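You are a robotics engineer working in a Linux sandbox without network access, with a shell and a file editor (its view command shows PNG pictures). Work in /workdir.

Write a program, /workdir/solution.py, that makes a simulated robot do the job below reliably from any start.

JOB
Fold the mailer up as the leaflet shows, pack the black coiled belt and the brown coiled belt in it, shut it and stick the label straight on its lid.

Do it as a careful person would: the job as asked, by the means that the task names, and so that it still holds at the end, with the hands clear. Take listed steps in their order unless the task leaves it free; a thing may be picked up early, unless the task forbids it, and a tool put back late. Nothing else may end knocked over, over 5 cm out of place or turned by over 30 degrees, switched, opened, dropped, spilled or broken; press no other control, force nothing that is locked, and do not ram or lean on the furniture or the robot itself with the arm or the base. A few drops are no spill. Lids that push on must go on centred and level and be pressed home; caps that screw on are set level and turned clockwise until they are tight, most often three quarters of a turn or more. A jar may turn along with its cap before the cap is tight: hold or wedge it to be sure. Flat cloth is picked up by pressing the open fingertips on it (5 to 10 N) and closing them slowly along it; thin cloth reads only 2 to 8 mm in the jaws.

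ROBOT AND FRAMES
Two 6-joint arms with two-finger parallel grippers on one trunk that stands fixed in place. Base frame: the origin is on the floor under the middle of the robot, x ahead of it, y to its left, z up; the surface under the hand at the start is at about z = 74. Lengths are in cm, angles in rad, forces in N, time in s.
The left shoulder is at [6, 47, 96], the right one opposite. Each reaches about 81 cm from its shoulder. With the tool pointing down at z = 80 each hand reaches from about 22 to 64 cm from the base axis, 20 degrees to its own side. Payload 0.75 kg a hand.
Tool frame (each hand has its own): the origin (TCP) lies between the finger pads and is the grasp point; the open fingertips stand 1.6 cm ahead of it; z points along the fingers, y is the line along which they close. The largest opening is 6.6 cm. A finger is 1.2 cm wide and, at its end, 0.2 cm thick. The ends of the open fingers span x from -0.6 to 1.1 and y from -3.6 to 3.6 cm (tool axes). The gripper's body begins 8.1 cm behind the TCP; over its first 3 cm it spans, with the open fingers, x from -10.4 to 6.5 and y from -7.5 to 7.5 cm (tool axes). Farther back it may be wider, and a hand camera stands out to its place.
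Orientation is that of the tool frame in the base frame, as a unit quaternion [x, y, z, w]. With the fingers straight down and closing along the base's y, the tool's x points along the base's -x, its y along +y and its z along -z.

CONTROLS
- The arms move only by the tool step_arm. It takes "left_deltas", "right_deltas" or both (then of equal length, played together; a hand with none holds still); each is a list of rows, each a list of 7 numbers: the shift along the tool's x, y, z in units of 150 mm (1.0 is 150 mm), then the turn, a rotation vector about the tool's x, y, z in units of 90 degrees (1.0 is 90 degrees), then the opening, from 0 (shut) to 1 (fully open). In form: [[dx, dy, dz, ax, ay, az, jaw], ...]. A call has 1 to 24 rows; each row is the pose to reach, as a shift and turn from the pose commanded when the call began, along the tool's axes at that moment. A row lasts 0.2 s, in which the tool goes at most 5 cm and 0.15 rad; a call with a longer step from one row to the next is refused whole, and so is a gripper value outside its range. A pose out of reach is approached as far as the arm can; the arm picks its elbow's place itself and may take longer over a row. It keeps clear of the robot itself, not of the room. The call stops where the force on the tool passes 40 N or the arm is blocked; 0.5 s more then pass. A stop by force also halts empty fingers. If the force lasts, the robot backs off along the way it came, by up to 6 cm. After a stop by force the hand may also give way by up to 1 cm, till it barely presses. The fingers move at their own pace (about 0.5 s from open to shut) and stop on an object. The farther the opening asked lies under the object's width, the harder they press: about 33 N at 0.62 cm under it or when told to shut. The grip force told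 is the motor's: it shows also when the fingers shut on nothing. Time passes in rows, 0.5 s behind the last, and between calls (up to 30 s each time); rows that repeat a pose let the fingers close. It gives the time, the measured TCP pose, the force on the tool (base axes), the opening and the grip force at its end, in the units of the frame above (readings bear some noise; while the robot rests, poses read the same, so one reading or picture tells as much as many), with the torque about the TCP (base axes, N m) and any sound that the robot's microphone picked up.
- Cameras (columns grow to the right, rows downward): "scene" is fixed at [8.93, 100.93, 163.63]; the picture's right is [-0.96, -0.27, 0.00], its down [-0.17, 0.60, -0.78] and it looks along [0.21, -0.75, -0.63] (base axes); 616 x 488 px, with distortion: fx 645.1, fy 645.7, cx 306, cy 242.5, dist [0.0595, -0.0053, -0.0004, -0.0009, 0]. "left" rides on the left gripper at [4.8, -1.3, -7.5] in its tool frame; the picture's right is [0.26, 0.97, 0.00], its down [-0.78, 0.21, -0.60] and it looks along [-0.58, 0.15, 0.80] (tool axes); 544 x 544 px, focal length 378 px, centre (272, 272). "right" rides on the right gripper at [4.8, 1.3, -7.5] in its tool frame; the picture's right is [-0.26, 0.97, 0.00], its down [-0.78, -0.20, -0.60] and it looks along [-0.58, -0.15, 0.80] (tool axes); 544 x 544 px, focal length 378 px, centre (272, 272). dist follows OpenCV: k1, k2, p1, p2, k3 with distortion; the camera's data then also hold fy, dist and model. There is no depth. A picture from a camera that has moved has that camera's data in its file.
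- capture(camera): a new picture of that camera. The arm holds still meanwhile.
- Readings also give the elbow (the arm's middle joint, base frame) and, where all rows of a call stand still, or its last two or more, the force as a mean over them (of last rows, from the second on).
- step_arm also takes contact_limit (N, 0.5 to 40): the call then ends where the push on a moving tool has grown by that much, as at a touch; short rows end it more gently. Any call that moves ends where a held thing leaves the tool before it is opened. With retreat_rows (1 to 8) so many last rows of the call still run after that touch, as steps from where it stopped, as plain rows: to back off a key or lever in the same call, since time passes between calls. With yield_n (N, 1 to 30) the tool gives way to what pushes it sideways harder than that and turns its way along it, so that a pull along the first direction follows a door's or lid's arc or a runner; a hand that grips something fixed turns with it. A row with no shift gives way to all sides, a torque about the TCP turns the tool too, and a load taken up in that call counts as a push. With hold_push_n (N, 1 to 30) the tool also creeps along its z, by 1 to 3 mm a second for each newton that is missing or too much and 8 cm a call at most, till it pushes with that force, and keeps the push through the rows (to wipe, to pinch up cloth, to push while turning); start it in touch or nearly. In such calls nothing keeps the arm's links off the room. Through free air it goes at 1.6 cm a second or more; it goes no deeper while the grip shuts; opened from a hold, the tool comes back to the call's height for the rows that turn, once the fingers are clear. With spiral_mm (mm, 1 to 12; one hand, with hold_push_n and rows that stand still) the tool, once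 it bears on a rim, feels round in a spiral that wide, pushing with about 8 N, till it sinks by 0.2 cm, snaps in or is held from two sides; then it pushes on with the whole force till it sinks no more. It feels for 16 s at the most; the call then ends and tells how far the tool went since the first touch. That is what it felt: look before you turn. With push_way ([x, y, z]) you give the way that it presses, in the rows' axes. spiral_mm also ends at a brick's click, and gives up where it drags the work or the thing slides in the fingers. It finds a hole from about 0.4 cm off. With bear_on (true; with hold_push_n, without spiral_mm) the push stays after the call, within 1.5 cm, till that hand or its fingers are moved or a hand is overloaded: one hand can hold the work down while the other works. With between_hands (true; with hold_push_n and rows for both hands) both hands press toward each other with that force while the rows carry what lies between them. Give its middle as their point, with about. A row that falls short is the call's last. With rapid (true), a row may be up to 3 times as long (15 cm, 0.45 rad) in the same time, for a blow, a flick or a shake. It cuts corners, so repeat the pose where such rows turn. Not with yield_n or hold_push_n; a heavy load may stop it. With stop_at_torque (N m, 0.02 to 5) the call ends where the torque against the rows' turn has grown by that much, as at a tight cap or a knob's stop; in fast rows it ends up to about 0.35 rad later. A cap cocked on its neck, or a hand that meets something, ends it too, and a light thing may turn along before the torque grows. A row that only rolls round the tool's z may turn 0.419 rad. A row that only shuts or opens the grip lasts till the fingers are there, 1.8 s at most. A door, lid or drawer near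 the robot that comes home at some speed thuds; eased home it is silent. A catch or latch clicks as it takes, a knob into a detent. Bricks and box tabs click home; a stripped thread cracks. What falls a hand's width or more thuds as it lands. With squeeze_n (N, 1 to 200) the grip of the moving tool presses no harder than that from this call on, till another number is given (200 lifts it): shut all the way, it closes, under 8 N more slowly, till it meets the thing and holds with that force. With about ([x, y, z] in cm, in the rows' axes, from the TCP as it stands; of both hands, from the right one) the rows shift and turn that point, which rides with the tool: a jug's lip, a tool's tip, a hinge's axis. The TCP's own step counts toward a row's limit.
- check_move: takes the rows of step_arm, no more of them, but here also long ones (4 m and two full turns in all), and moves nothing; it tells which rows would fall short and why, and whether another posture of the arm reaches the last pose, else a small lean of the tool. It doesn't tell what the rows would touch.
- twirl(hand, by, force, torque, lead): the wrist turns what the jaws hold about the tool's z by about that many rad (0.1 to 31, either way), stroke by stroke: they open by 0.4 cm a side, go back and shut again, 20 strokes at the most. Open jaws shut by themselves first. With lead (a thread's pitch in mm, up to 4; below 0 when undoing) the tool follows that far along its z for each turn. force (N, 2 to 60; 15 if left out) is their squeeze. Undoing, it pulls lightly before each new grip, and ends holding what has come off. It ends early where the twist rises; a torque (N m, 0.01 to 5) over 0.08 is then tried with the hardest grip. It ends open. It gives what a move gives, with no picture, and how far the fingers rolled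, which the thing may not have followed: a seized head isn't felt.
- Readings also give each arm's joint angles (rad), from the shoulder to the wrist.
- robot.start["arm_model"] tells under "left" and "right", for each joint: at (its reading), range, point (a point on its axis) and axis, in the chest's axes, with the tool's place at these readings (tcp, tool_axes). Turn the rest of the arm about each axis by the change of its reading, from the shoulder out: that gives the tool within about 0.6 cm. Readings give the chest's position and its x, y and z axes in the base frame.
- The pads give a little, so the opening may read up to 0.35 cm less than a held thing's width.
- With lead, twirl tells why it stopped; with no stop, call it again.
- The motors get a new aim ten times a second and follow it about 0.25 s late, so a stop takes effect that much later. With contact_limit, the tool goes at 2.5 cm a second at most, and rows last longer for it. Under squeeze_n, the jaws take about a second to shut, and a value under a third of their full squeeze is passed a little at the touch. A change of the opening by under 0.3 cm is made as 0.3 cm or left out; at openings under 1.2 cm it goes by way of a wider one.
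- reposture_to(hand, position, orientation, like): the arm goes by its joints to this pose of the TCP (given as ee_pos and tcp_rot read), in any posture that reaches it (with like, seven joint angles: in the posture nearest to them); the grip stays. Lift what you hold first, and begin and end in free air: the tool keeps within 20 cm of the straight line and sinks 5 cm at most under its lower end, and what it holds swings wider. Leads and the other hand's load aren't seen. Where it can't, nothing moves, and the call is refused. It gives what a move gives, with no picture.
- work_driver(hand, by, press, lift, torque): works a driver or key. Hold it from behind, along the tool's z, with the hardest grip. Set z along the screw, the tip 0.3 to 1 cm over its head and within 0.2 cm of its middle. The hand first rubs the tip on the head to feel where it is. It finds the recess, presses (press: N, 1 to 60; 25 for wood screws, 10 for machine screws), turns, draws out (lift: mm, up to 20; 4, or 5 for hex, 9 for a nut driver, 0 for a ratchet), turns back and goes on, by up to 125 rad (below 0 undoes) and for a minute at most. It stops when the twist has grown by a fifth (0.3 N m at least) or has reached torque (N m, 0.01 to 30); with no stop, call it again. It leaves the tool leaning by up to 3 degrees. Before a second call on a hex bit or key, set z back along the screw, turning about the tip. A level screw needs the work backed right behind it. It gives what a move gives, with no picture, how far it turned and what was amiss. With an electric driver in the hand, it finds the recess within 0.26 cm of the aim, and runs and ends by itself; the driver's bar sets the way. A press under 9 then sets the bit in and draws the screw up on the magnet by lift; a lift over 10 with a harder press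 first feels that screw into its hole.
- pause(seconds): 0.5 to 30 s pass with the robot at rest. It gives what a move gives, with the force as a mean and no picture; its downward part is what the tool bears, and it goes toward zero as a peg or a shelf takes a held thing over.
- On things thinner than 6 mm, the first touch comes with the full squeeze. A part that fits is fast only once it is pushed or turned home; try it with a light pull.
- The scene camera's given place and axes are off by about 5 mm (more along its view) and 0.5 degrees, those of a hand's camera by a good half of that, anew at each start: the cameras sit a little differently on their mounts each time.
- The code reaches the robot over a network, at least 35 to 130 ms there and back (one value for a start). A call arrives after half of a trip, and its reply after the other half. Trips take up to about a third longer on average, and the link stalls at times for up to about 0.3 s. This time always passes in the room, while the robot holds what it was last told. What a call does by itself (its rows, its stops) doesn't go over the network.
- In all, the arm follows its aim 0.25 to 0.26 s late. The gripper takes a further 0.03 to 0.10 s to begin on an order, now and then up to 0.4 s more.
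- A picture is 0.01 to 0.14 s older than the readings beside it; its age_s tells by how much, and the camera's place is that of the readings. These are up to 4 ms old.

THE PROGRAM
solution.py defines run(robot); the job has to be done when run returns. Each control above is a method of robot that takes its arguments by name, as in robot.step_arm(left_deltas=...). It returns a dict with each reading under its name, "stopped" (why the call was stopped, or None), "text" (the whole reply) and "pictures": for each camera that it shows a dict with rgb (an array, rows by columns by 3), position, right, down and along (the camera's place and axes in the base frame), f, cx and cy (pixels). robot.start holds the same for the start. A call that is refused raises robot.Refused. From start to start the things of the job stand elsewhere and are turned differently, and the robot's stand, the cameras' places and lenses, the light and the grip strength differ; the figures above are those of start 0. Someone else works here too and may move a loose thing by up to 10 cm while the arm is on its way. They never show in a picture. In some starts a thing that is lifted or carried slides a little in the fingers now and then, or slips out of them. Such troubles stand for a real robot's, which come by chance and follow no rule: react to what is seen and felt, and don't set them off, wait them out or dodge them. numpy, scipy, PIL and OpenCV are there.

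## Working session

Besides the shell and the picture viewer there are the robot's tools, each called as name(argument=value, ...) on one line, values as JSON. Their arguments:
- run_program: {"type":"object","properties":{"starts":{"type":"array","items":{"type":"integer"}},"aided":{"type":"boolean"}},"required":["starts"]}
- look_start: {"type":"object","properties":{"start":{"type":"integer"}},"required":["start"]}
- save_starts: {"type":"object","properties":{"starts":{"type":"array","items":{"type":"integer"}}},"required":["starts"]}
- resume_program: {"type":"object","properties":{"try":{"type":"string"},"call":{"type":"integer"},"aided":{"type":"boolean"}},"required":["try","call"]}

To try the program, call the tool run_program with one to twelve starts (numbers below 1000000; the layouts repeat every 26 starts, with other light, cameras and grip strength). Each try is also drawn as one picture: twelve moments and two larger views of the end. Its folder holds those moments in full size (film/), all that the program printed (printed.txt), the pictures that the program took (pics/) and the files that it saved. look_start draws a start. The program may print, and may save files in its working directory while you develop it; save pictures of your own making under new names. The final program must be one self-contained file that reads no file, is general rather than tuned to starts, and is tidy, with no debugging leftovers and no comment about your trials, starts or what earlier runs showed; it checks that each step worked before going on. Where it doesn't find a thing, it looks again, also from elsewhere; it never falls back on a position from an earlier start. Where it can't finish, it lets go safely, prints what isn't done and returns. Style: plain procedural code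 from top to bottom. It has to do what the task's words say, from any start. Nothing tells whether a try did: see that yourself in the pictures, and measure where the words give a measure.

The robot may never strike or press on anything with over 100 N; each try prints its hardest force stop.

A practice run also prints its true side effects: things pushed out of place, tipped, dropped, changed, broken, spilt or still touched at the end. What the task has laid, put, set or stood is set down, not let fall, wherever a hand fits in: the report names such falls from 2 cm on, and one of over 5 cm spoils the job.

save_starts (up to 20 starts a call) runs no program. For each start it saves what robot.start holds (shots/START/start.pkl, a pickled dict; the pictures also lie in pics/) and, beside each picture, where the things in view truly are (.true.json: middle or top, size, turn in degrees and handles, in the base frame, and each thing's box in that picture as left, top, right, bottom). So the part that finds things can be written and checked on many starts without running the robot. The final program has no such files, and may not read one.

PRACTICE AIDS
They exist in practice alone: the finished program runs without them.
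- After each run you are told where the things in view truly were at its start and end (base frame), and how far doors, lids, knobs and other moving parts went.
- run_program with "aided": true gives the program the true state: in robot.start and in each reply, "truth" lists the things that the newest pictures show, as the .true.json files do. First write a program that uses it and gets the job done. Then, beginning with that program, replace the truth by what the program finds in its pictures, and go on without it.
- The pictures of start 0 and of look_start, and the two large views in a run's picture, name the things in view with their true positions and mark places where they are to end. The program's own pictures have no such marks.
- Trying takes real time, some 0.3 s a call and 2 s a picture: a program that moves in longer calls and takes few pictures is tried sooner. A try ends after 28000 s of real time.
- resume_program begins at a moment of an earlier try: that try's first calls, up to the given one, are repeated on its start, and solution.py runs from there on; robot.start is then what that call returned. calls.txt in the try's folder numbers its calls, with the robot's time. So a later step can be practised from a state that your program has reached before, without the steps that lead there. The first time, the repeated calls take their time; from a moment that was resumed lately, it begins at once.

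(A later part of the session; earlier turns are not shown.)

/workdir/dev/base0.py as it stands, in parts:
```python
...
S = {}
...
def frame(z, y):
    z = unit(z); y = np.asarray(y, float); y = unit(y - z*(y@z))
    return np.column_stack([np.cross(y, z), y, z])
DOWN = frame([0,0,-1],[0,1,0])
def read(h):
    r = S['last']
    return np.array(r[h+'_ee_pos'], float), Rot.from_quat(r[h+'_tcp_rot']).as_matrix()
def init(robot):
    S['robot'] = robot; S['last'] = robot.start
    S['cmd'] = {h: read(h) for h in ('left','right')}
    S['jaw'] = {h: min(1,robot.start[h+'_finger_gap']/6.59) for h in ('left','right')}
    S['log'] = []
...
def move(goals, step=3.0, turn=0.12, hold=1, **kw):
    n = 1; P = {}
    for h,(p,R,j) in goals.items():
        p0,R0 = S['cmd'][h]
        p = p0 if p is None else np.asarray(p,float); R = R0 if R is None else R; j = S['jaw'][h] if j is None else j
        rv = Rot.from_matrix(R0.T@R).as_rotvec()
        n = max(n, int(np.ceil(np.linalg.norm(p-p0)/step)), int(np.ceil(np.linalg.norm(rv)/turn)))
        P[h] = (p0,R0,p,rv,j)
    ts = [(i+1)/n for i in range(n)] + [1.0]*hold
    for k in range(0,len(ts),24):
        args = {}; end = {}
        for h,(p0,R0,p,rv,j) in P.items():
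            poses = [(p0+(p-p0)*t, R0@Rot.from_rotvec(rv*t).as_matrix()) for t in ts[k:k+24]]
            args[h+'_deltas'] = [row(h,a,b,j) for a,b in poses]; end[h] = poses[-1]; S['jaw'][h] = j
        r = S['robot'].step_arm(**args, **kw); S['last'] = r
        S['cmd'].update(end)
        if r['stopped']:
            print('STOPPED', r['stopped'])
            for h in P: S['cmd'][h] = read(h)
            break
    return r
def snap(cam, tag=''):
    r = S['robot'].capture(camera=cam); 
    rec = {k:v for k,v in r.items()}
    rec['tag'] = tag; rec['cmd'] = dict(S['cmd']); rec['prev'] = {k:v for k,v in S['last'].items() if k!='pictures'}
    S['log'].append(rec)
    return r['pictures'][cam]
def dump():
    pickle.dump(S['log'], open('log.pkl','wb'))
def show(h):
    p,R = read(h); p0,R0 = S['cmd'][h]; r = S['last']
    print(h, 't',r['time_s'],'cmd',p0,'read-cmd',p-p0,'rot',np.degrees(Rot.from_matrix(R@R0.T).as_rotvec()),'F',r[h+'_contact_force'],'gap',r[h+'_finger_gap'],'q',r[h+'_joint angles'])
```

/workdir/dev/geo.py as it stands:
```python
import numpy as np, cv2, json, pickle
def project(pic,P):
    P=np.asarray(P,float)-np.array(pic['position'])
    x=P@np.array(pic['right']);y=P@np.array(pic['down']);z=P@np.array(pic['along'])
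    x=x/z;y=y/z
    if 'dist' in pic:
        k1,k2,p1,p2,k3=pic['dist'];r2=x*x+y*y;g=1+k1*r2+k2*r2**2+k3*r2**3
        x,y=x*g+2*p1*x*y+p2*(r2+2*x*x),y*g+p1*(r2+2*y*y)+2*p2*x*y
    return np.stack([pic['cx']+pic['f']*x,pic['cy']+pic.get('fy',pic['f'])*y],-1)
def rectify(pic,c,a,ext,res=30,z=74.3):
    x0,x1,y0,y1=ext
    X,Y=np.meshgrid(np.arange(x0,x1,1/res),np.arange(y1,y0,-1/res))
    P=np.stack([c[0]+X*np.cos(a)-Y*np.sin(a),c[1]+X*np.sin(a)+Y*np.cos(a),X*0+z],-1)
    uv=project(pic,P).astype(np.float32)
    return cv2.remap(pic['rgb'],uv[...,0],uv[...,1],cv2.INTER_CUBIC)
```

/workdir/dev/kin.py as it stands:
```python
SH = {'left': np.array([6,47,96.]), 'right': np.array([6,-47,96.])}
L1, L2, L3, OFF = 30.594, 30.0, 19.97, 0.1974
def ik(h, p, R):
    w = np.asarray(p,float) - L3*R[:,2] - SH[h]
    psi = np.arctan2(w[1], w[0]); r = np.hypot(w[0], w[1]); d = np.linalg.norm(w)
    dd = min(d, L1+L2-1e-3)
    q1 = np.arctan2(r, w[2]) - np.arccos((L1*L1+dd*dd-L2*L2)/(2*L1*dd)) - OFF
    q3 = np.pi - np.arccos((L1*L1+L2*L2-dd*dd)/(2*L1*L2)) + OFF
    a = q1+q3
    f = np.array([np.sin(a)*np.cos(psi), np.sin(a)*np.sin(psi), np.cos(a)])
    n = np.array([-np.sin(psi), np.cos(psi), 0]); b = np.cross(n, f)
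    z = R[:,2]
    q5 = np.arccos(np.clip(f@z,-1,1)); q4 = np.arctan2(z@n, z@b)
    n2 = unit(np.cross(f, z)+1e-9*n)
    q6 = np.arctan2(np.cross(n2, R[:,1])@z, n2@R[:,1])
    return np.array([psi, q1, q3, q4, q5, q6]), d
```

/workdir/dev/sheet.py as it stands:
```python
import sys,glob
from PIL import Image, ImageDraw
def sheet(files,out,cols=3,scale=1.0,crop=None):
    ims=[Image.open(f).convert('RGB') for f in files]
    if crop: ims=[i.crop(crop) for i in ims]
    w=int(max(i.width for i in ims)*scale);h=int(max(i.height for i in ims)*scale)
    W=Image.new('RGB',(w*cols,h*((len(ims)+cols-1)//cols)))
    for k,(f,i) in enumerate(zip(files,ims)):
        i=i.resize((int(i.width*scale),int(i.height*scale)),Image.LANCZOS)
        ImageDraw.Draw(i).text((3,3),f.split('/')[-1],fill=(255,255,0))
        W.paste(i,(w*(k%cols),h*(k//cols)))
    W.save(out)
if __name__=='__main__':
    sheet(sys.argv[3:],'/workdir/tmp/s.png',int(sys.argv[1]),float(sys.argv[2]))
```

View /workdir/tmp/s.png

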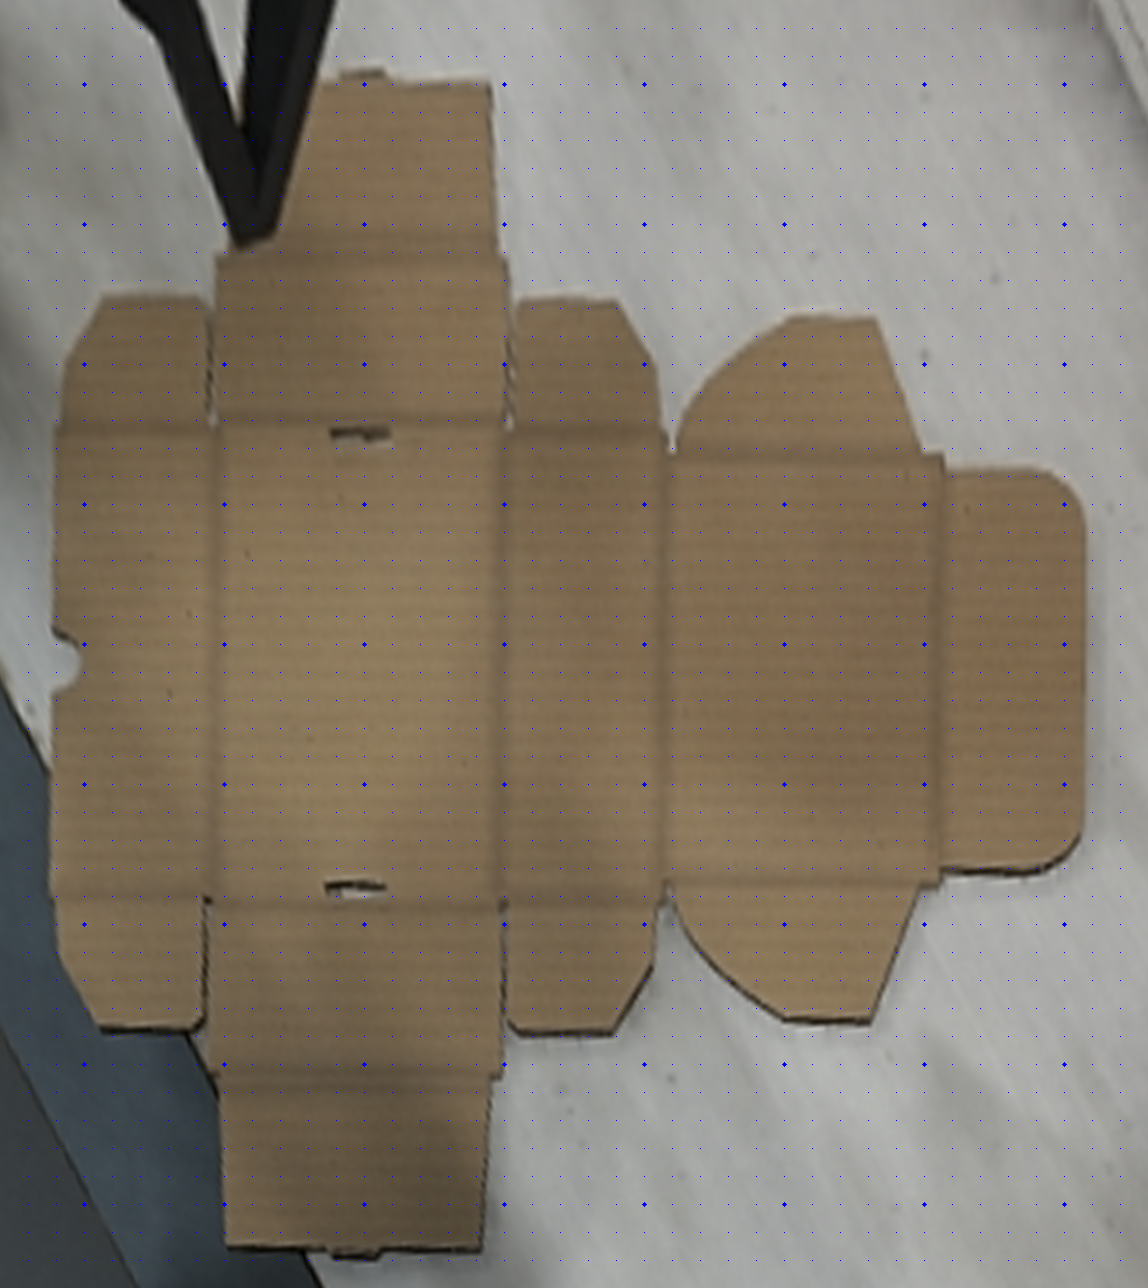

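```bash
cd /workdir; python3 - <<'EOF'
import sys;sys.path.insert(0,'/workdir/dev')
from geo import *
from PIL import Image
from scipy.optimize import least_squares
np.set_printoptions(precision=2,suppress=True)
def ray(p,uv):
    x=(uv[0]-p['cx'])/p['f'];y=(uv[1]-p['cy'])/p['fy'];x0,y0=x,y
    for i in range(5):
        r2=x*x+y*y;g=1+p['dist'][0]*r2+p['dist'][1]*r2*r2;x,y=x0/g,y0/g
    return p['position'],p['right']*x+p['down']*y+p['along']
def P(s): return pickle.load(open(f'shots/{s}/start.pkl','rb'))['pictures']['scene']
obs={21:[(140,487),(560,185)],25:[(272,110),(615,290)],15:[(160,130),(290,400)],2:[(400,165),(380,480)],24:[(548,100),(400,400)]}
rays=[ray(P(s),uv) for s,l in obs.items() for uv in l]
def res(v): return [(o[0]+d[0]*(v[1]-o[2])/d[2]-v[0]) for o,d in rays]
r=least_squares(res,[17,83]);print(r.x,r.fun)
o,d=ray(P(25),(615,340)); print('lower edge',o+d*(r.x[0]-o[0])/d[0])
for s,l in {25:[(404,230),(395,480)],10:[(110,280),(185,480)],20:[(200,130),(228,480)],9:[(448,143),(300,480)],16:[(255,110),(190,470)]}.items():
    pts=[]
    for uv in l:
        o,d=ray(P(s),uv);pts.append(o+d*(74-o[2])/d[2])
    print(s,pts)
EOF
```

```text
[16.72 86.82] [-2.25 -2.24 -0.25 -0.97  1.32  4.49  0.63  0.21  0.09 -1.03]
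lower edge [16.72 34.66 79.81]
25 [array([ 13.92, -10.6 ,  74.  ]), array([55.18, 30.14, 74.  ])]
10 [array([22.74, 19.32, 74.  ]), array([ 24.68, -24.67,  74.  ])]
20 [array([25.78, 60.27, 74.  ]), array([ 24.03, -31.69,  74.  ])]
9 [array([ 20.12, -59.42,  74.  ]), array([21.38, 43.22, 74.  ])]
16 [array([18.09, 54.6 , 74.  ]), array([ 23.27, -38.54,  74.  ])]
```

```bash
cd /workdir; cat > dev/aid.py <<'EOF'
def truth(name=None):
    T = {t['name']: t for t in S['last'].get('truth', [])} if isinstance(S['last'].get('truth'), list) else {t['name']: t for t in S['last']['truth']['things']}
    return T if name is None else T.get(name)
def angles(tag=''):
    T = truth()
    m = T.get('mailer')
    sh = lambda n: ''.join(w[0] for w in n.split()[1:]) if n != 'mailer lid' else 'lid'
    print(tag, 't=%.0f' % S['last']['time_s'], (m['centre'], m['yaw'], m['tilt']) if m else None, ' '.join('%s=%.0f' % (sh(n), t['now']) for n, t in sorted(T.items()) if 'now' in t and abs(t['now']) > 0.9))
def set_frame_truth():
    m = truth('mailer'); a = np.radians(m['yaw']+90)
    S['O'] = np.array([*m['centre'][:2], 74.0]); S['M'] = Rot.from_euler('z', a).as_matrix()
def W(p): return S['O'] + S['M']@np.asarray(p, float)
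def pose(tip, z, y, jaw, side=0):
    R = S['M']@frame(z, y)
    return W(tip) - R@np.array([0, side*(jaw*3.3+0.1), 1.6]), R, jaw
def tipread(h, side=0):
    p,R = read(h)
    return S['M'].T@(p + R@np.array([0, side*(S['last'][h+'_finger_gap']/2+0.1), 1.6]) - S['O'])
EOF
cat dev/base0.py dev/kin.py dev/aid.py > solution.py; cat >> solution.py <<'EOF'
def run(robot):
    init(robot)
    set_frame_truth()
    c,s = np.cos(np.radians(45)), np.sin(np.radians(45))
    zr=[0.2,0.35,-1]; yr=[0,1,0]
    zl=[0,-c,-s]; yl=[0,-s,c]
    move({'right':pose([0,-2,6],zr,yr,0),'left':pose([2.5,24,8],zl,yl,1,-1)}); show('left'); show('right')
    snap('left'); snap('right'); snap('scene')
    for z in [2,1,0.5,0,-0.5,-1]:
        r=move({'right':pose([0,-2,z],zr,yr,0),'left':pose([2.5,24,z],zl,yl,1,-1)},hold=2)
        print(z,'R',tipread('right'),r['right_contact_force'],'L',tipread('left',-1),r['left_contact_force'])
    snap('left'); snap('right'); snap('scene')
    for y in [23,22,21,20.5,20]:
        r=move({'left':pose([2.5,y,-0.4],zl,yl,1,-1)},hold=2)
        print(y,'L',tipread('left',-1),r['left_contact_force']); angles()
    snap('left')
    for a in [5,10,15,20,30,45,60,75,90]:
        t=np.radians(a)
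        r=move({'left':pose([2.5,8.82+(11.0 if a<20 else 10)*np.cos(t),11*np.sin(t)],zl,yl,1,-1)},hold=2,step=1)
        snap('scene'); 
        print(a,'L',tipread('left',-1),r['left_contact_force']); angles()
    snap('left')
    move({'left':pose([2.5,20,14],zl,yl,1,-1)},hold=2,step=1); snap('scene'); angles()
    S['last']=robot.pause(seconds=10); angles()
    dump()
EOF
```

```text
(no output)
```

run_program(starts=[20], aided=true)

```text
start 20: the program ran to its end; ended at 48 s after 42 calls; force stops 0; side effects: none; picture: runs/006_start20/film.png
truly, at the start (base frame, cm): mailer middle [33.8, 1.6, 74.1], turned -84.0 degrees; coiled belt middle [61.7, 25.5, 74.9], turned -159.0 degrees; mailer inside top [34.2, 1.7, 74.3], turned -84.0 degrees; coiled belt middle [31.9, 36.9, 74.9], turned 130.0 degrees; label middle [37.5, -29.2, 81.5], turned -101.0 degrees; mailer left inner wall middle [32.0, 19.8, 74.1], turned to -0.0 degrees (shut 90.0, open 0.0); mailer left wall top middle [32.3, 16.6, 74.1], turned to -0.0 degrees (shut 90.0, open 0.0); mailer left back ear middle [40.7, 13.1, 74.1], turned to 0.0 degrees (shut 90.0, open 0.0); mailer left outer wall middle [32.6, 13.4, 74.1], turned to -0.0 degrees (shut 90.0, open 0.0); coiled belt middle [48.4, 30.8, 74.9], turned -130.0 degrees; mailer left lid wing middle [48.8, 13.0, 74.1], turned to 0.0 degrees (shut 90.0, open 0.0); mailer right front ear middle [26.9, -9.9, 74.1], turned to -0.0 degrees (shut 90.0, open 0.0); mailer left front ear middle [24.8, 11.5, 74.1], turned to -0.0 degrees (shut 90.0, open 0.0); mailer right outer wall middle [35.0, -10.1, 74.1], turned to -0.0 degrees (shut 90.0, open 0.0); mailer right wall top middle [35.3, -13.4, 74.1], turned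 to -0.0 degrees (shut 90.0, open 0.0); mailer front wall middle [25.8, 0.8, 74.1], turned to 0.0 degrees (shut 90.0, open 0.0)
truly, at the end (base frame, cm): mailer middle [33.8, 1.6, 74.1], turned -84.0 degrees; coiled belt middle [61.7, 25.5, 74.9], turned -159.0 degrees; mailer inside top [34.2, 1.7, 74.3], turned -84.0 degrees; coiled belt middle [31.9, 36.9, 74.9], turned 130.0 degrees; label middle [37.5, -29.2, 81.5], turned -101.0 degrees; mailer front wall middle [25.8, 0.8, 74.1], turned to 0.0 degrees (shut 90.0, open 0.0); mailer right outer wall middle [35.0, -10.1, 74.1], turned to -0.0 degrees (shut 90.0, open 0.0); mailer right front ear middle [26.9, -9.9, 74.1], turned to -0.0 degrees (shut 90.0, open 0.0); mailer back wall middle [41.9, 2.4, 74.1], turned to -0.0 degrees (shut 90.0, open 0.0); mailer right wall top middle [35.3, -13.4, 74.1], turned to -0.0 degrees (shut 90.0, open 0.0); mailer right back ear middle [42.8, -8.3, 74.1], turned to 0.0 degrees (shut 90.0, open 0.0); mailer left outer wall middle [32.6, 13.4, 74.1], turned to -0.0 degrees (shut 90.0, open 0.0); mailer left front ear middle [24.8, 11.5, 74.1], turned to -0.0 degrees (shut 90.0, open 0.0); mailer right inner wall middle [35.6, -16.6, 74.1], turned to -0.0 degrees (shut 90.0, open 0.0); mailer left back ear middle [40.7, 13.1, 74.1], turned to 0.0 degrees (shut 90.0, open 0.0); mailer lid middle [49.8, 3.2, 74.1], turned to -0.0 degrees (shut 90.0, open 0.0)
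truly, parts that move: mailer left inner wall turns from 90 (shut) to 0 (open) degrees: -0 at the start, -0 to -0 on the way, -0 at the end; mailer left wall top turns from 90 (shut) to 0 (open) degrees: -0 at the start, -0 to -0 on the way, -0 at the end; mailer left back ear turns from 90 (shut) to 0 (open) degrees: 0 at the start, 0 to 0 on the way, 0 at the end; mailer left outer wall turns from 90 (shut) to 0 (open) degrees: -0 at the start, -0 to -0 on the way, -0 at the end; mailer left lid wing turns from 90 (shut) to 0 (open) degrees: 0 at the start, 0 to 0 on the way, 0 at the end; mailer right front ear turns from 90 (shut) to 0 (open) degrees: -0 at the start, -0 to -0 on the way, -0 at the end; mailer left front ear turns from 90 (shut) to 0 (open) degrees: -0 at the start, -0 to -0 on the way, -0 at the end; mailer right outer wall turns from 90 (shut) to 0 (open) degrees: -0 at the start, -0 to -0 on the way, -0 at the end
left t 6.0 cmd [33.91 24.46 85.54] read-cmd [ 0.75 -0.48  3.83] rot [ 0.15 12.46 30.31] F [-2.4, 0.4, 0.5] gap 6.59 q [0.436, -0.026, 0.0, 2.412, 1.241, 0.48, -3.053]
right t 6.0 cmd [33.77 -0.94 81.48] read-cmd [-0.84 -0.82  3.74] rot [-2.18  0.98 -0.8 ] F [0.1, 1.8, 2.0] gap 0.0 q [1.018, 0.52, 0.0, 1.576, 0.066, 0.709, 0.85]
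2 R [-0.92 -2.76  7.87] [1.5, 1.2, 3.0] L [ 1.88 23.11 11.87] [-1.7, 0.4, 2.2]
1 R [-0.95 -2.71  6.78] [0.3, 0.8, 2.2] L [ 1.94 23.11 11.74] [-0.4, 0.5, 2.5]
0.5 R [-0.94 -2.74  6.25] [0.9, 0.7, 2.7] L [ 1.82 22.96 11.52] [-0.1, 1.2, 1.7]
0 R [-0.93 -2.71  5.63] [0.7, 1.4, 2.9] L [ 1.81 22.97 11.5 ] [0.0, -0.3, 1.8]
-0.5 R [-0.98 -2.77  5.16] [1.5, 1.7, 2.7] L [ 1.72 22.89 11.17] [1.1, 0.5, 1.0]
-1 R [-1.   -2.77  4.64] [0.7, -0.2, 3.0] L [ 1.68 22.93 11.13] [0.4, 0.1, 0.0]
23 L [ 2.02 22.34 11.4 ] [-3.3, 1.3, 0.3]
 t=14 ([33.8, 1.6, 74.1], -84.0, 0) 
22 L [ 2.36 21.41 11.32] [-3.2, 2.5, 0.9]
 t=15 ([33.8, 1.6, 74.1], -84.0, 0) 
21 L [ 2.94 20.61 11.08] [-3.8, 2.5, 0.9]
 t=16 ([33.8, 1.6, 74.1], -84.0, 0) 
20.5 L [ 3.12 20.16 11.02] [-3.0, 1.8, 0.7]
 t=18 ([33.8, 1.6, 74.1], -84.0, 0) 
20 L [ 3.33 19.71 10.95] [-3.3, 2.9, 0.3]
 t=19 ([33.8, 1.6, 74.1], -84.0, 0) 
5 L [ 3.62 19.61 11.5 ] [0.3, -1.7, -3.0]
 t=20 ([33.8, 1.6, 74.1], -84.0, 0) 
10 L [ 3.76 19.47 12.44] [-0.3, 0.4, -2.9]
 t=22 ([33.8, 1.6, 74.1], -84.0, 0) 
15 L [ 4.15 19.25 13.22] [0.3, -0.6, -3.9]
 t=23 ([33.8, 1.6, 74.1], -84.0, 0) 
20 L [ 5.34 18.21 14.8 ] [-4.2, 2.4, -1.2]
 t=25 ([33.8, 1.6, 74.1], -84.0, 0) 
30 L [ 6.04 17.61 16.17] [-3.3, 1.9, -1.3]
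 t=26 ([33.8, 1.6, 74.1], -84.0, 0) 
45 L [ 7.3  16.21 18.29] [-4.2, 3.0, -1.3]
 t=28 ([33.8, 1.6, 74.1], -84.0, 0) 
60 L [ 8.88 14.63 19.84] [-4.3, 2.6, -1.3]
 t=30 ([33.8, 1.6, 74.1], -84.0, 0) 
75 L [10.37 12.45 20.7 ] [-5.7, 3.2, -1.1]
 t=32 ([33.8, 1.6, 74.1], -84.0, 0) 
90 L [11.79 10.38 20.76] [-4.9, 3.0, -1.2]
 t=34 ([33.8, 1.6, 74.1], -84.0, 0) 
 t=37 ([33.8, 1.6, 74.1], -84.0, 0) 
 t=48 ([33.8, 1.6, 74.1], -84.0, 0)
```

```bash
cd /workdir; python3 - <<'EOF'
s=open('dev/base0.py').read()
s=s.replace("""        if r['stopped']:
            print('STOPPED', r['stopped'])""","""        short = [k+': '+str(v) for k,v in r.items() if 'out of reach' in k or 'short' in k]
        if r['stopped'] or short:
            print('STOPPED', r['stopped'], short)""")
s=s.replace("""        r = S['robot'].step_arm(**args, **kw); S['last'] = r
""","""        r = S['robot'].step_arm(**args, **kw); S['last'] = r
        for k2 in r:
            if k2 not in S.setdefault('keys',set(S['robot'].start)|{'truth'}): print('NEWKEY',k2,':',r[k2]); S['keys'].add(k2)
""")
s=s.replace("""        P[h] = (p0,R0,p,rv,j)
""","""        P[h] = (p0,R0,p,rv,j)
        q,d = ik(h,p,R)
        if d>59.8 or abs(q[5])>2.9 or q[4]>2.1 or q[4]<0.2 or abs(q[3])>2.5: print('IKWARN',h,p,q,round(d,1))
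""")
s=s.replace("""    S['log'].append(rec)
""","""    S['log'].append(rec); S['last'] = {**S['last'], 'truth': r.get('truth')}
""")
open('dev/base0.py','w').write(s)
EOF
cat dev/base0.py dev/kin.py dev/aid.py > solution.py; cat >> solution.py <<'EOF'
def run(robot):
    init(robot)
    set_frame_truth()
    c,s = np.cos(np.radians(45)), np.sin(np.radians(45))
    zr=[0.2,0.35,-1]; yr=[0,1,0]
    zl=[0,-c,-s]; yl=[0,s,-c]
    move({'right':pose([0,-2,6],zr,yr,0),'left':pose([2.5,24,8],zl,yl,1,1)}); show('left'); show('right')
    snap('left'); snap('right'); snap('scene')
    for z in [2,1,0.5,0,-0.5,-1]:
        r=move({'right':pose([0,-2,z],zr,yr,0),'left':pose([2.5,24,z],zl,yl,1,1)},hold=2)
        print(z,'R',tipread('right'),r['right_contact_force'],'L',tipread('left',1),r['left_contact_force'])
    snap('left'); snap('right'); snap('scene')
    for y in [23,22,21,20.5,20]:
        r=move({'left':pose([2.5,y,-0.4],zl,yl,1,1)},hold=2)
        print(y,'L',tipread('left',1),r['left_contact_force']); angles()
    snap('left')
    for a in [5,10,15,20,30,45,60,75,90]:
        t=np.radians(a)
        r=move({'left':pose([2.5,8.82+(11.0 if a<20 else 10)*np.cos(t),11*np.sin(t)],zl,yl,1,1)},hold=2,step=1)
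        snap('scene'); 
        print(a,'L',tipread('left',1),r['left_contact_force']); angles()
    snap('left')
    move({'left':pose([2.5,20,14],zl,yl,1,1)},hold=2,step=1); snap('scene'); angles()
    S['last']=robot.pause(seconds=10); angles()
    dump()
EOF
```

```text
(no output)
```

run_program(starts=[20], aided=true)

```text
start 20: the program ran to its end; ended at 47 s after 41 calls; force stops 0; side effects: pk box is still touched; picture: runs/007_start20/film.png
truly, at the start (base frame, cm): mailer middle [33.8, 1.6, 74.1], turned -84.0 degrees; coiled belt middle [61.7, 25.5, 74.9], turned -159.0 degrees; mailer inside top [34.2, 1.7, 74.3], turned -84.0 degrees; coiled belt middle [31.9, 36.9, 74.9], turned 130.0 degrees; label middle [37.5, -29.2, 81.5], turned -101.0 degrees; mailer left inner wall middle [32.0, 19.8, 74.1], turned to -0.0 degrees (shut 90.0, open 0.0); mailer left wall top middle [32.3, 16.6, 74.1], turned to -0.0 degrees (shut 90.0, open 0.0); mailer left back ear middle [40.7, 13.1, 74.1], turned to 0.0 degrees (shut 90.0, open 0.0); mailer left outer wall middle [32.6, 13.4, 74.1], turned to -0.0 degrees (shut 90.0, open 0.0); coiled belt middle [48.4, 30.8, 74.9], turned -130.0 degrees; mailer left lid wing middle [48.8, 13.0, 74.1], turned to 0.0 degrees (shut 90.0, open 0.0); mailer right front ear middle [26.9, -9.9, 74.1], turned to -0.0 degrees (shut 90.0, open 0.0); mailer left front ear middle [24.8, 11.5, 74.1], turned to -0.0 degrees (shut 90.0, open 0.0); mailer right outer wall middle [35.0, -10.1, 74.1], turned to -0.0 degrees (shut 90.0, open 0.0); mailer right wall top middle [35.3, -13.4, 74.1], turned to -0.0 degrees (shut 90.0, open 0.0); mailer front wall middle [25.8, 0.8, 74.1], turned to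 0.0 degrees (shut 90.0, open 0.0)
truly, at the end (base frame, cm): mailer middle [34.3, 1.8, 74.1], turned -86.0 degrees; coiled belt middle [61.7, 25.5, 74.9], turned -159.0 degrees; mailer inside top [34.7, 1.9, 74.3], turned -86.0 degrees; coiled belt middle [31.9, 36.9, 74.9], turned 130.0 degrees; label middle [37.5, -29.2, 81.5], turned -101.0 degrees; mailer front wall middle [26.2, 1.2, 74.2], turned to 0.0 degrees (shut 90.0, open 0.0); mailer back wall middle [42.4, 2.4, 74.2], turned to 0.0 degrees (shut 90.0, open 0.0); mailer right outer wall middle [35.1, -9.9, 74.2], turned to 0.1 degrees (shut 90.0, open 0.0); mailer right front ear middle [27.1, -9.5, 74.2], turned to 0.0 degrees (shut 90.0, open 0.0); mailer right back ear middle [43.0, -8.3, 74.2], turned to 0.0 degrees (shut 90.0, open 0.0); mailer right wall top middle [35.4, -13.2, 74.2], turned to -0.0 degrees (shut 90.0, open 0.0); mailer left outer wall middle [33.4, 13.6, 74.2], turned to 0.1 degrees (shut 90.0, open 0.0); mailer left front ear middle [25.5, 12.0, 74.2], turned to 0.0 degrees (shut 90.0, open 0.0); mailer left back ear middle [41.4, 13.1, 74.2], turned to 0.0 degrees (shut 90.0, open 0.0); mailer right inner wall middle [35.6, -16.4, 74.2], turned to -0.0 degrees (shut 90.0, open 0.0); mailer lid middle [50.3, 3.0, 74.2], turned to -0.0 degrees (shut 90.0, open 0.0)
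truly, parts that move: mailer left inner wall turns from 90 (shut) to 0 (open) degrees: -0 at the start, -0 to 23.2 on the way, 13.4 at the end; mailer left wall top turns from 90 (shut) to 0 (open) degrees: -0 at the start, -1.1 to 12.5 on the way, -1.1 at the end; mailer left back ear turns from 90 (shut) to 0 (open) degrees: 0 at the start, 0 to 0 on the way, 0 at the end; mailer left outer wall turns from 90 (shut) to 0 (open) degrees: -0 at the start, -0 to 0.2 on the way, 0.1 at the end; mailer left lid wing turns from 90 (shut) to 0 (open) degrees: 0 at the start, 0 to 0 on the way, 0 at the end; mailer right front ear turns from 90 (shut) to 0 (open) degrees: -0 at the start, -0 to -0 on the way, 0 at the end; mailer left front ear turns from 90 (shut) to 0 (open) degrees: -0 at the start, -0 to -0 on the way, 0 at the end; mailer right outer wall turns from 90 (shut) to 0 (open) degrees: -0 at the start, -0 to 0.1 on the way, 0.1 at the end
NEWKEY left joints allow a turn about the tool's z of : [2.269, -3.665]
NEWKEY right joints allow a turn about the tool's z of : [2.269, -3.84]
left t 3.0 cmd [33.91 24.46 85.54] read-cmd [ 0.33 -0.27  0.4 ] rot [-0.08 -0.68 -0.14] F [0.2, -0.7, 1.8] gap 6.59 q [0.318, 0.166, 0.0, 2.365, 1.323, 0.726, -0.684]
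right t 3.0 cmd [33.77 -0.94 81.48] read-cmd [-0.15  0.26  0.75] rot [ 0.54 -0.25 -0.06] F [0.5, 2.1, 3.6] gap 0.0 q [1.012, 0.588, 0.0, 1.583, 0.103, 0.583, 0.799]
NEWKEY left_mean force : [-0.75, 0.52, 1.77]
NEWKEY right_mean force : [0.25, 0.67, 2.38]
2 R [-0.03 -1.69  2.74] [0.3, -0.1, 2.8] L [ 2.82 23.6   2.49] [-2.2, 0.2, 2.8]
1 R [-0.08 -1.77  1.62] [-1.0, -2.0, 2.6] L [ 2.64 23.73  1.32] [-2.3, 0.8, 2.6]
0.5 R [-0.11 -1.75  1.08] [-0.8, -1.3, 3.2] L [ 2.69 23.77  0.88] [-2.5, 0.8, 2.2]
0 R [-0.13 -1.75  0.61] [0.0, -1.0, 1.7] L [ 2.71 23.81  0.41] [-1.6, 1.1, 2.0]
-0.5 R [ 0.01 -1.63  0.54] [-4.1, -5.7, 10.4] L [ 2.66 23.83  0.01] [-3.9, 3.2, 6.1]
-1 R [ 0.16 -1.46  0.52] [-5.6, -7.3, 16.8] L [ 2.69 23.81 -0.03] [-10.9, 11.7, 26.4]
23 L [ 2.81 23.63 -0.01] [-5.4, 10.4, 11.5]
 t=13 ([34.0, 2.0, 74.1], -84.0, 0) 
22 L [ 3.03 22.51 -0.  ] [-2.8, 6.2, 6.9]
 t=14 ([34.0, 2.0, 74.1], -84.0, 0) 
21 L [ 2.7  21.25 -0.01] [-4.1, 3.4, 3.4]
 t=15 ([34.0, 2.0, 74.1], -84.0, 0) 
20.5 L [ 3.15 21.22 -0.04] [-3.7, 8.2, 6.3]
 t=16 ([34.0, 2.0, 74.1], -84.0, 0) 
20 L [ 3.51 21.08 -0.04] [-3.4, 11.1, 8.0]
 t=18 ([34.1, 1.9, 74.1], -85.0, 0) 
5 L [ 3.21 21.12  0.15] [1.8, 9.2, -5.3]
 t=19 ([34.1, 1.9, 74.1], -85.0, 0) 
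10 L [ 3.37 20.92  1.28] [2.7, 8.5, -4.2]
 t=21 ([34.2, 1.8, 74.1], -86.0, 0) liw=6 lwt=6
15 L [ 3.36 20.55  2.37] [1.6, 7.5, -2.5]
 t=22 ([34.2, 1.8, 74.1], -86.0, 0) liw=12 lwt=11
20 L [ 3.46 19.84  3.43] [-3.8, 14.3, 4.0]
 t=24 ([34.2, 1.8, 74.1], -86.0, 0) liw=23 lwt=12
30 L [ 2.2  17.48  4.92] [-0.1, 0.6, -4.4]
 t=25 ([34.2, 1.8, 74.1], -86.0, 0) liw=13 lwt=-1
45 L [ 2.17 16.09  7.04] [0.4, -0.3, -3.9]
 t=27 ([34.2, 1.8, 74.1], -86.0, 0) liw=13 lwt=-1
60 L [ 2.17 14.1   8.8 ] [0.9, -0.5, -3.8]
 t=29 ([34.2, 1.8, 74.1], -86.0, 0) liw=13 lwt=-1
75 L [ 2.28 11.56 10.31] [-1.4, 2.2, -0.5]
 t=31 ([34.2, 1.8, 74.1], -86.0, 0) liw=13 lwt=-1
90 L [ 2.47  9.09 11.12] [-2.5, 3.8, 0.0]
 t=32 ([34.2, 1.8, 74.1], -86.0, 0) lwt=-1
 t=36 ([34.3, 1.8, 74.1], -86.0, 0) 
 t=47 ([34.3, 1.8, 74.1], -86.0, 0)
```

```bash
cd /workdir; ls runs/007_start20/pics/*.png | xargs -n1 basename | tr '\n' ' '; python3 dev/sheet.py 3 1.0 $(ls runs/007_start20/pics/*.png | sed -n '4,10p;13,14p')
```

```text
000_left.png 000_right.png 000_scene.png 002_left.png 003_right.png 004_scene.png 012_left.png 013_right.png 014_scene.png 021_left.png 023_scene.png 025_scene.png 027_scene.png 029_scene.png 031_scene.png 033_scene.png 035_scene.png 037_scene.png 039_scene.png 040_left.png 042_scene.png 
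```

View /workdir/tmp/s.png

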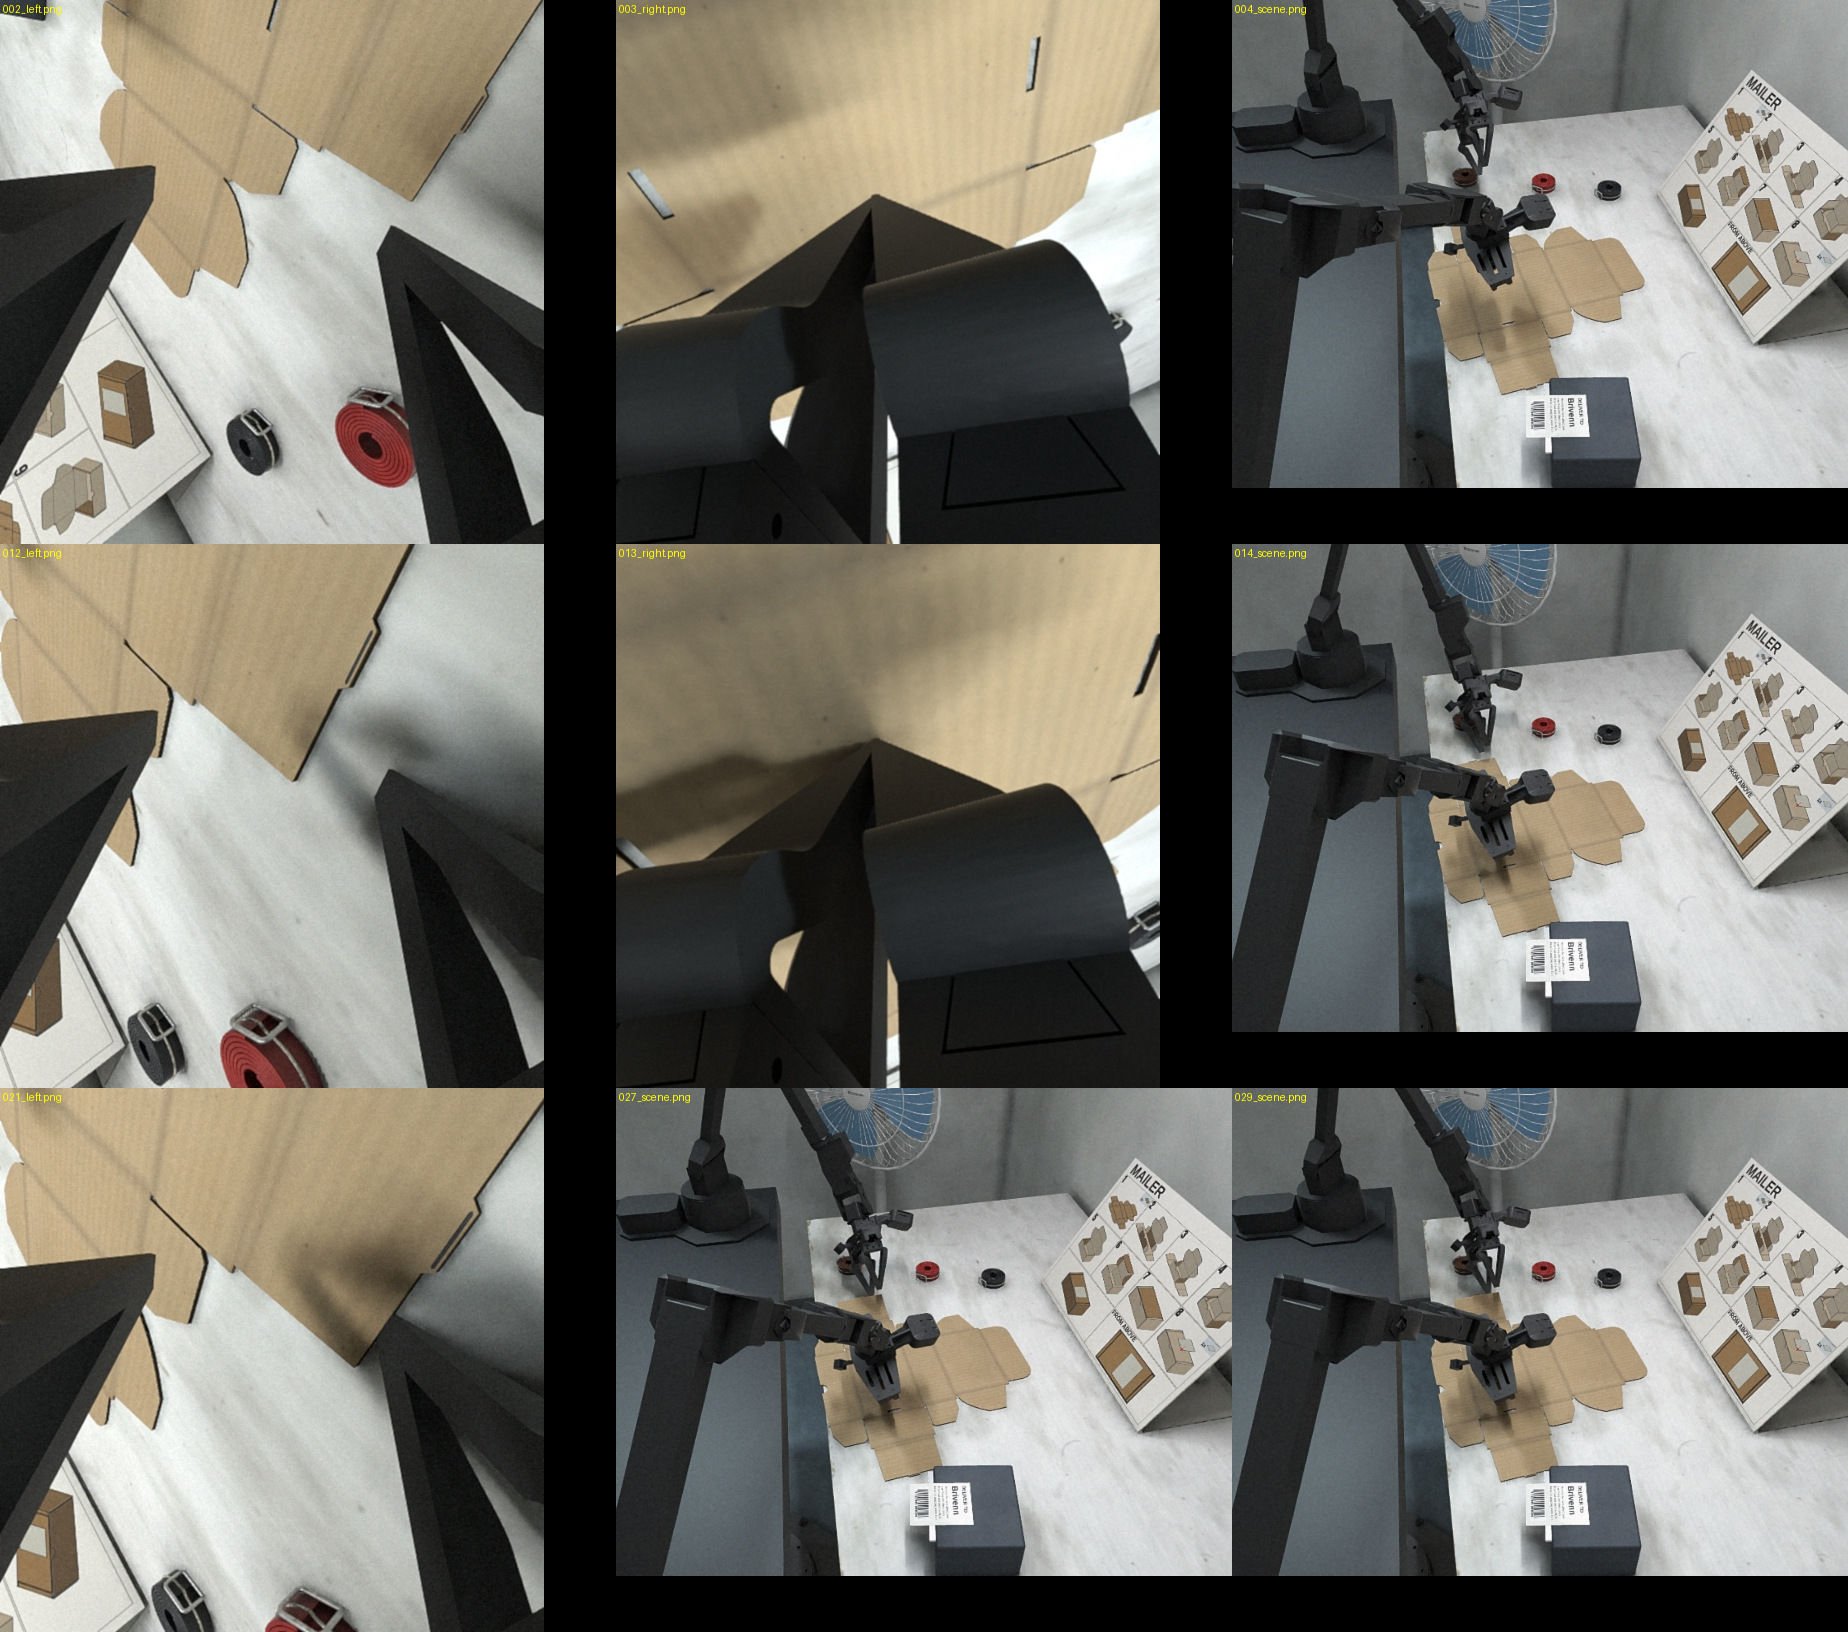

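```bash
cd /workdir; cat dev/base0.py dev/kin.py dev/aid.py > solution.py; cat >> solution.py <<'EOF'
def run(robot):
    init(robot)
    set_frame_truth()
    Rz=lambda a:Rot.from_euler('z',a,degrees=True).as_matrix()
    # right camera looks along +y
    Rr=frame([0.0,0.55,-0.83],[-1,0,0])
    move({'right':([36,-14,92],Rr,1),'left':([38,12,90],DOWN,1)}); show('right'); snap('right','a')
    move({'left':([38,12,90],Rz(90)@DOWN,1)}); snap('right','b')
    move({'left':([38,12,90],Rz(90)@DOWN,0)},hold=4); snap('right','c')
    move({'left':([38,12,82],Rz(90)@DOWN,0)}); snap('right','d')
    move({'left':([38,12,82],DOWN,0)}); snap('right','e')
    move({'left':([38,20,95],DOWN,0),'right':([34,-14,92],DOWN,0)})
    c,s = np.cos(np.radians(45)), np.sin(np.radians(45))
    zr=[0.2,0.5,-1]; yr=[0,1,0]
    zl=[0,-c,-s]; yl=[0,s,-c]
    L=lambda y,z,**k: move({'left':pose([2.,y,z],zl,yl,1,1)},**k)
    move({'right':pose([0,-5,6],zr,yr,0),'left':pose([2.,24,8],zl,yl,1,1)})
    move({'right':pose([0,-5,-0.9],zr,yr,0),'left':pose([2.,23,-0.5],zl,yl,1,1)},step=1.5)
    L(20.2,-0.4,step=1)
    for a in [10,20,30,40]:
        t=np.radians(a); r=L(15.2+5.0*np.cos(t),5.6*np.sin(t)); print(tipread('left',1),r['left_contact_force'])
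    snap('scene'); angles('lifted')
    L(22,3.6); snap('scene'); angles('released')
    L(22,0); L(16,0.0,step=1); angles('under'); L(14,0.3,step=1); angles('under'); snap('left')
    for top in [45,70,90,110,130]:
        for a in range(15,top+1,15):
            t=np.radians(a); r=L(8.82+4.5*np.cos(t)+0.3*np.sin(t),4.5*np.sin(t),hold=0)
        t=np.radians(top); r=L(8.82+4.5*np.cos(t)+0.3*np.sin(t),4.5*np.sin(t),hold=2)
        snap('scene'); angles('at %d'%top); print(tipread('left',1),r['left_contact_force'])
        L(14,1.0); snap('scene'); angles('   released')
    S['last']=robot.pause(seconds=20); angles()
    dump()
EOF
```

```text
(no output)
```

run_program(starts=[20], aided=true)

```text
start 20: the program ran to its end; ended at 93 s after 74 calls; force stops 1, the hardest at 40 N; side effects: pk box is still touched; picture: runs/008_start20/film.png
truly, at the start (base frame, cm): mailer middle [33.8, 1.6, 74.1], turned -84.0 degrees; coiled belt middle [61.7, 25.5, 74.9], turned -159.0 degrees; mailer inside top [34.2, 1.7, 74.3], turned -84.0 degrees; coiled belt middle [31.9, 36.9, 74.9], turned 130.0 degrees; label middle [37.5, -29.2, 81.5], turned -101.0 degrees; mailer left inner wall middle [32.0, 19.8, 74.1], turned to -0.0 degrees (shut 90.0, open 0.0); mailer left wall top middle [32.3, 16.6, 74.1], turned to -0.0 degrees (shut 90.0, open 0.0); mailer left back ear middle [40.7, 13.1, 74.1], turned to 0.0 degrees (shut 90.0, open 0.0); mailer left outer wall middle [32.6, 13.4, 74.1], turned to -0.0 degrees (shut 90.0, open 0.0); coiled belt middle [48.4, 30.8, 74.9], turned -130.0 degrees; mailer left lid wing middle [48.8, 13.0, 74.1], turned to 0.0 degrees (shut 90.0, open 0.0); mailer right front ear middle [26.9, -9.9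, 74.1], turned to -0.0 degrees (shut 90.0, open 0.0); mailer left front ear middle [24.8, 11.5, 74.1], turned to -0.0 degrees (shut 90.0, open 0.0); mailer right outer wall middle [35.0, -10.1, 74.1], turned to -0.0 degrees (shut 90.0, open 0.0); mailer right wall top middle [35.3, -13.4, 74.1], turned to -0.0 degrees (shut 90.0, open 0.0); mailer front wall middle [25.8, 0.8, 74.1], turned to 0.0 degrees (shut 90.0, open 0.0)
truly, at the end (base frame, cm): mailer middle [35.2, -2.7, 74.1], turned -86.0 degrees; coiled belt middle [61.7, 25.5, 74.9], turned -159.0 degrees; mailer inside top [35.6, -2.7, 74.3], turned -86.0 degrees; coiled belt middle [31.9, 36.9, 74.9], turned 130.0 degrees; label middle [37.6, -29.8, 81.5], turned -99.0 degrees; mailer left inner wall middle [33.9, 15.5, 74.2], turned to -0.0 degrees (shut 90.0, open 0.0); mailer left wall top middle [34.1, 12.3, 74.2], turned to -0.0 degrees (shut 90.0, open 0.0); mailer front wall middle [27.1, -3.3, 74.2], turned to 0.0 degrees (shut 90.0, open 0.0); mailer left outer wall middle [34.3, 9.0, 74.2], turned to 0.0 degrees (shut 90.0, open 0.0); mailer back wall middle [43.3, -2.2, 74.1], turned to -0.0 degrees (shut 90.0, open 0.0); mailer left back ear middle [42.3, 8.5, 74.2], turned to 0.0 degrees (shut 90.0, open 0.0); mailer right outer wall middle [36.0, -14.5, 74.2], turned to 0.0 degrees (shut 90.0, open 0.0); mailer left front ear middle [26.5, 7.4, 74.2], turned to 0.0 degrees (shut 90.0, open 0.0); mailer right front ear middle [28.0, -14.0, 74.2], turned to 0.0 degrees (shut 90.0, open 0.0); mailer right back ear middle [43.9, -12.9, 74.2], turned to 0.0 degrees (shut 90.0, open 0.0); mailer right wall top middle [36.3, -17.8, 74.2], turned to -0.0 degrees (shut 90.0, open 0.0)
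truly, parts that move: mailer left inner wall turns from 90 (shut) to 0 (open) degrees: -0 at the start, -0 to 0.1 on the way, -0 at the end; mailer left wall top turns from 90 (shut) to 0 (open) degrees: -0 at the start, -0 to -0 on the way, -0 at the end; mailer left back ear turns from 90 (shut) to 0 (open) degrees: 0 at the start, 0 to 0 on the way, 0 at the end; mailer left outer wall turns from 90 (shut) to 0 (open) degrees: -0 at the start, -0 to -0 on the way, 0 at the end; mailer left lid wing turns from 90 (shut) to 0 (open) degrees: 0 at the start, 0 to 0 on the way, 0 at the end; mailer right front ear turns from 90 (shut) to 0 (open) degrees: -0 at the start, -0 to -0 on the way, 0 at the end; mailer left front ear turns from 90 (shut) to 0 (open) degrees: -0 at the start, -0 to -0 on the way, 0 at the end; mailer right outer wall turns from 90 (shut) to 0 (open) degrees: -0 at the start, -0 to -0 on the way, 0 at the end
NEWKEY left joints allow a turn about the tool's z of : [3.84, -2.094]
NEWKEY right joints allow a turn about the tool's z of : [4.363, -1.571]
right t 3.6 cmd [ 36. -14.  92.] read-cmd [0.09 0.23 0.65] rot [ 0.75 -0.59 -0.01] F [0.2, 1.3, 3.2] gap 6.59 q [0.634, 0.183, 0.0, 1.922, 0.693, 0.777, -1.382]
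NEWKEY left_mean force : [0.38, 0.03, 0.27]
NEWKEY right_mean force : [-0.17, 0.2, 1.71]
NEWKEY stops so far : 1, the hardest at 40 N
NEWKEY stopped in row 4 (left hand) : the force on the tool passed its limit at 40 N (the readings are from after the stop); the commanded pose is now the measured one
STOPPED stopped in row 4 (left hand): the force on the tool passed its limit at 40 N (the readings are from after the stop); the commanded pose is now the measured one []
[ 1.51 20.97  0.22] [-0.6, 3.4, -4.1]
[ 1.37 20.49  1.24] [-0.9, 0.8, -4.1]
[ 1.43 20.24  2.17] [-0.6, 1.3, -4.6]
[ 1.49 19.67  2.97] [-0.5, 0.2, -4.5]
lifted t=29 ([34.0, 1.8, 74.1], -84.0, 0) 
released t=30 ([34.0, 1.8, 74.1], -84.0, 0) 
under t=33 ([34.7, -2.3, 74.2], -84.0, 0) 
under t=35 ([35.1, -2.7, 74.2], -86.0, 0) 
at 45 t=39 ([35.2, -2.7, 74.1], -86.0, 0) 
[ 1.48 12.79  2.35] [0.5, 0.4, -4.1]
   released t=40 ([35.2, -2.7, 74.1], -86.0, 0) 
at 70 t=45 ([35.2, -2.7, 74.1], -86.0, 0) 
[ 1.42 11.34  3.28] [0.6, 0.2, -3.2]
   released t=46 ([35.2, -2.7, 74.1], -86.0, 0) 
at 90 t=52 ([35.2, -2.7, 74.1], -86.0, 0) 
[1.52 9.64 3.92] [-1.6, 1.6, -1.8]
   released t=54 ([35.2, -2.7, 74.1], -86.0, 0) 
at 110 t=61 ([35.2, -2.7, 74.1], -86.0, 0) 
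[1.72 8.21 4.01] [-3.0, 3.4, 1.9]
   released t=63 ([35.2, -2.7, 74.1], -86.0, 0) 
at 130 t=71 ([35.2, -2.7, 74.1], -86.0, 0) 
[1.65 6.86 3.32] [-3.0, 3.1, 1.8]
   released t=73 ([35.2, -2.7, 74.1], -86.0, 0) 
 t=93 ([35.2, -2.7, 74.1], -86.0, 0)
```

```bash
cd /workdir; python3 - <<'EOF'
import sys;sys.path.insert(0,'/workdir/dev')
from geo import *
from PIL import Image
from scipy.spatial.transform import Rotation as Rot
L=pickle.load(open('runs/008_start20/log.pkl','rb'))
out=[]
for rec in L[:5]:
    pic=rec['pictures']['right']; out.append(np.clip((pic['rgb']/255.)**0.55*255,0,255).astype(np.uint8))
out.append(out[0]*0)
Image.fromarray(np.vstack([np.hstack(out[:3]),np.hstack(out[3:])])).save('tmp/s.png')
EOF
```

```text
(no output)
```

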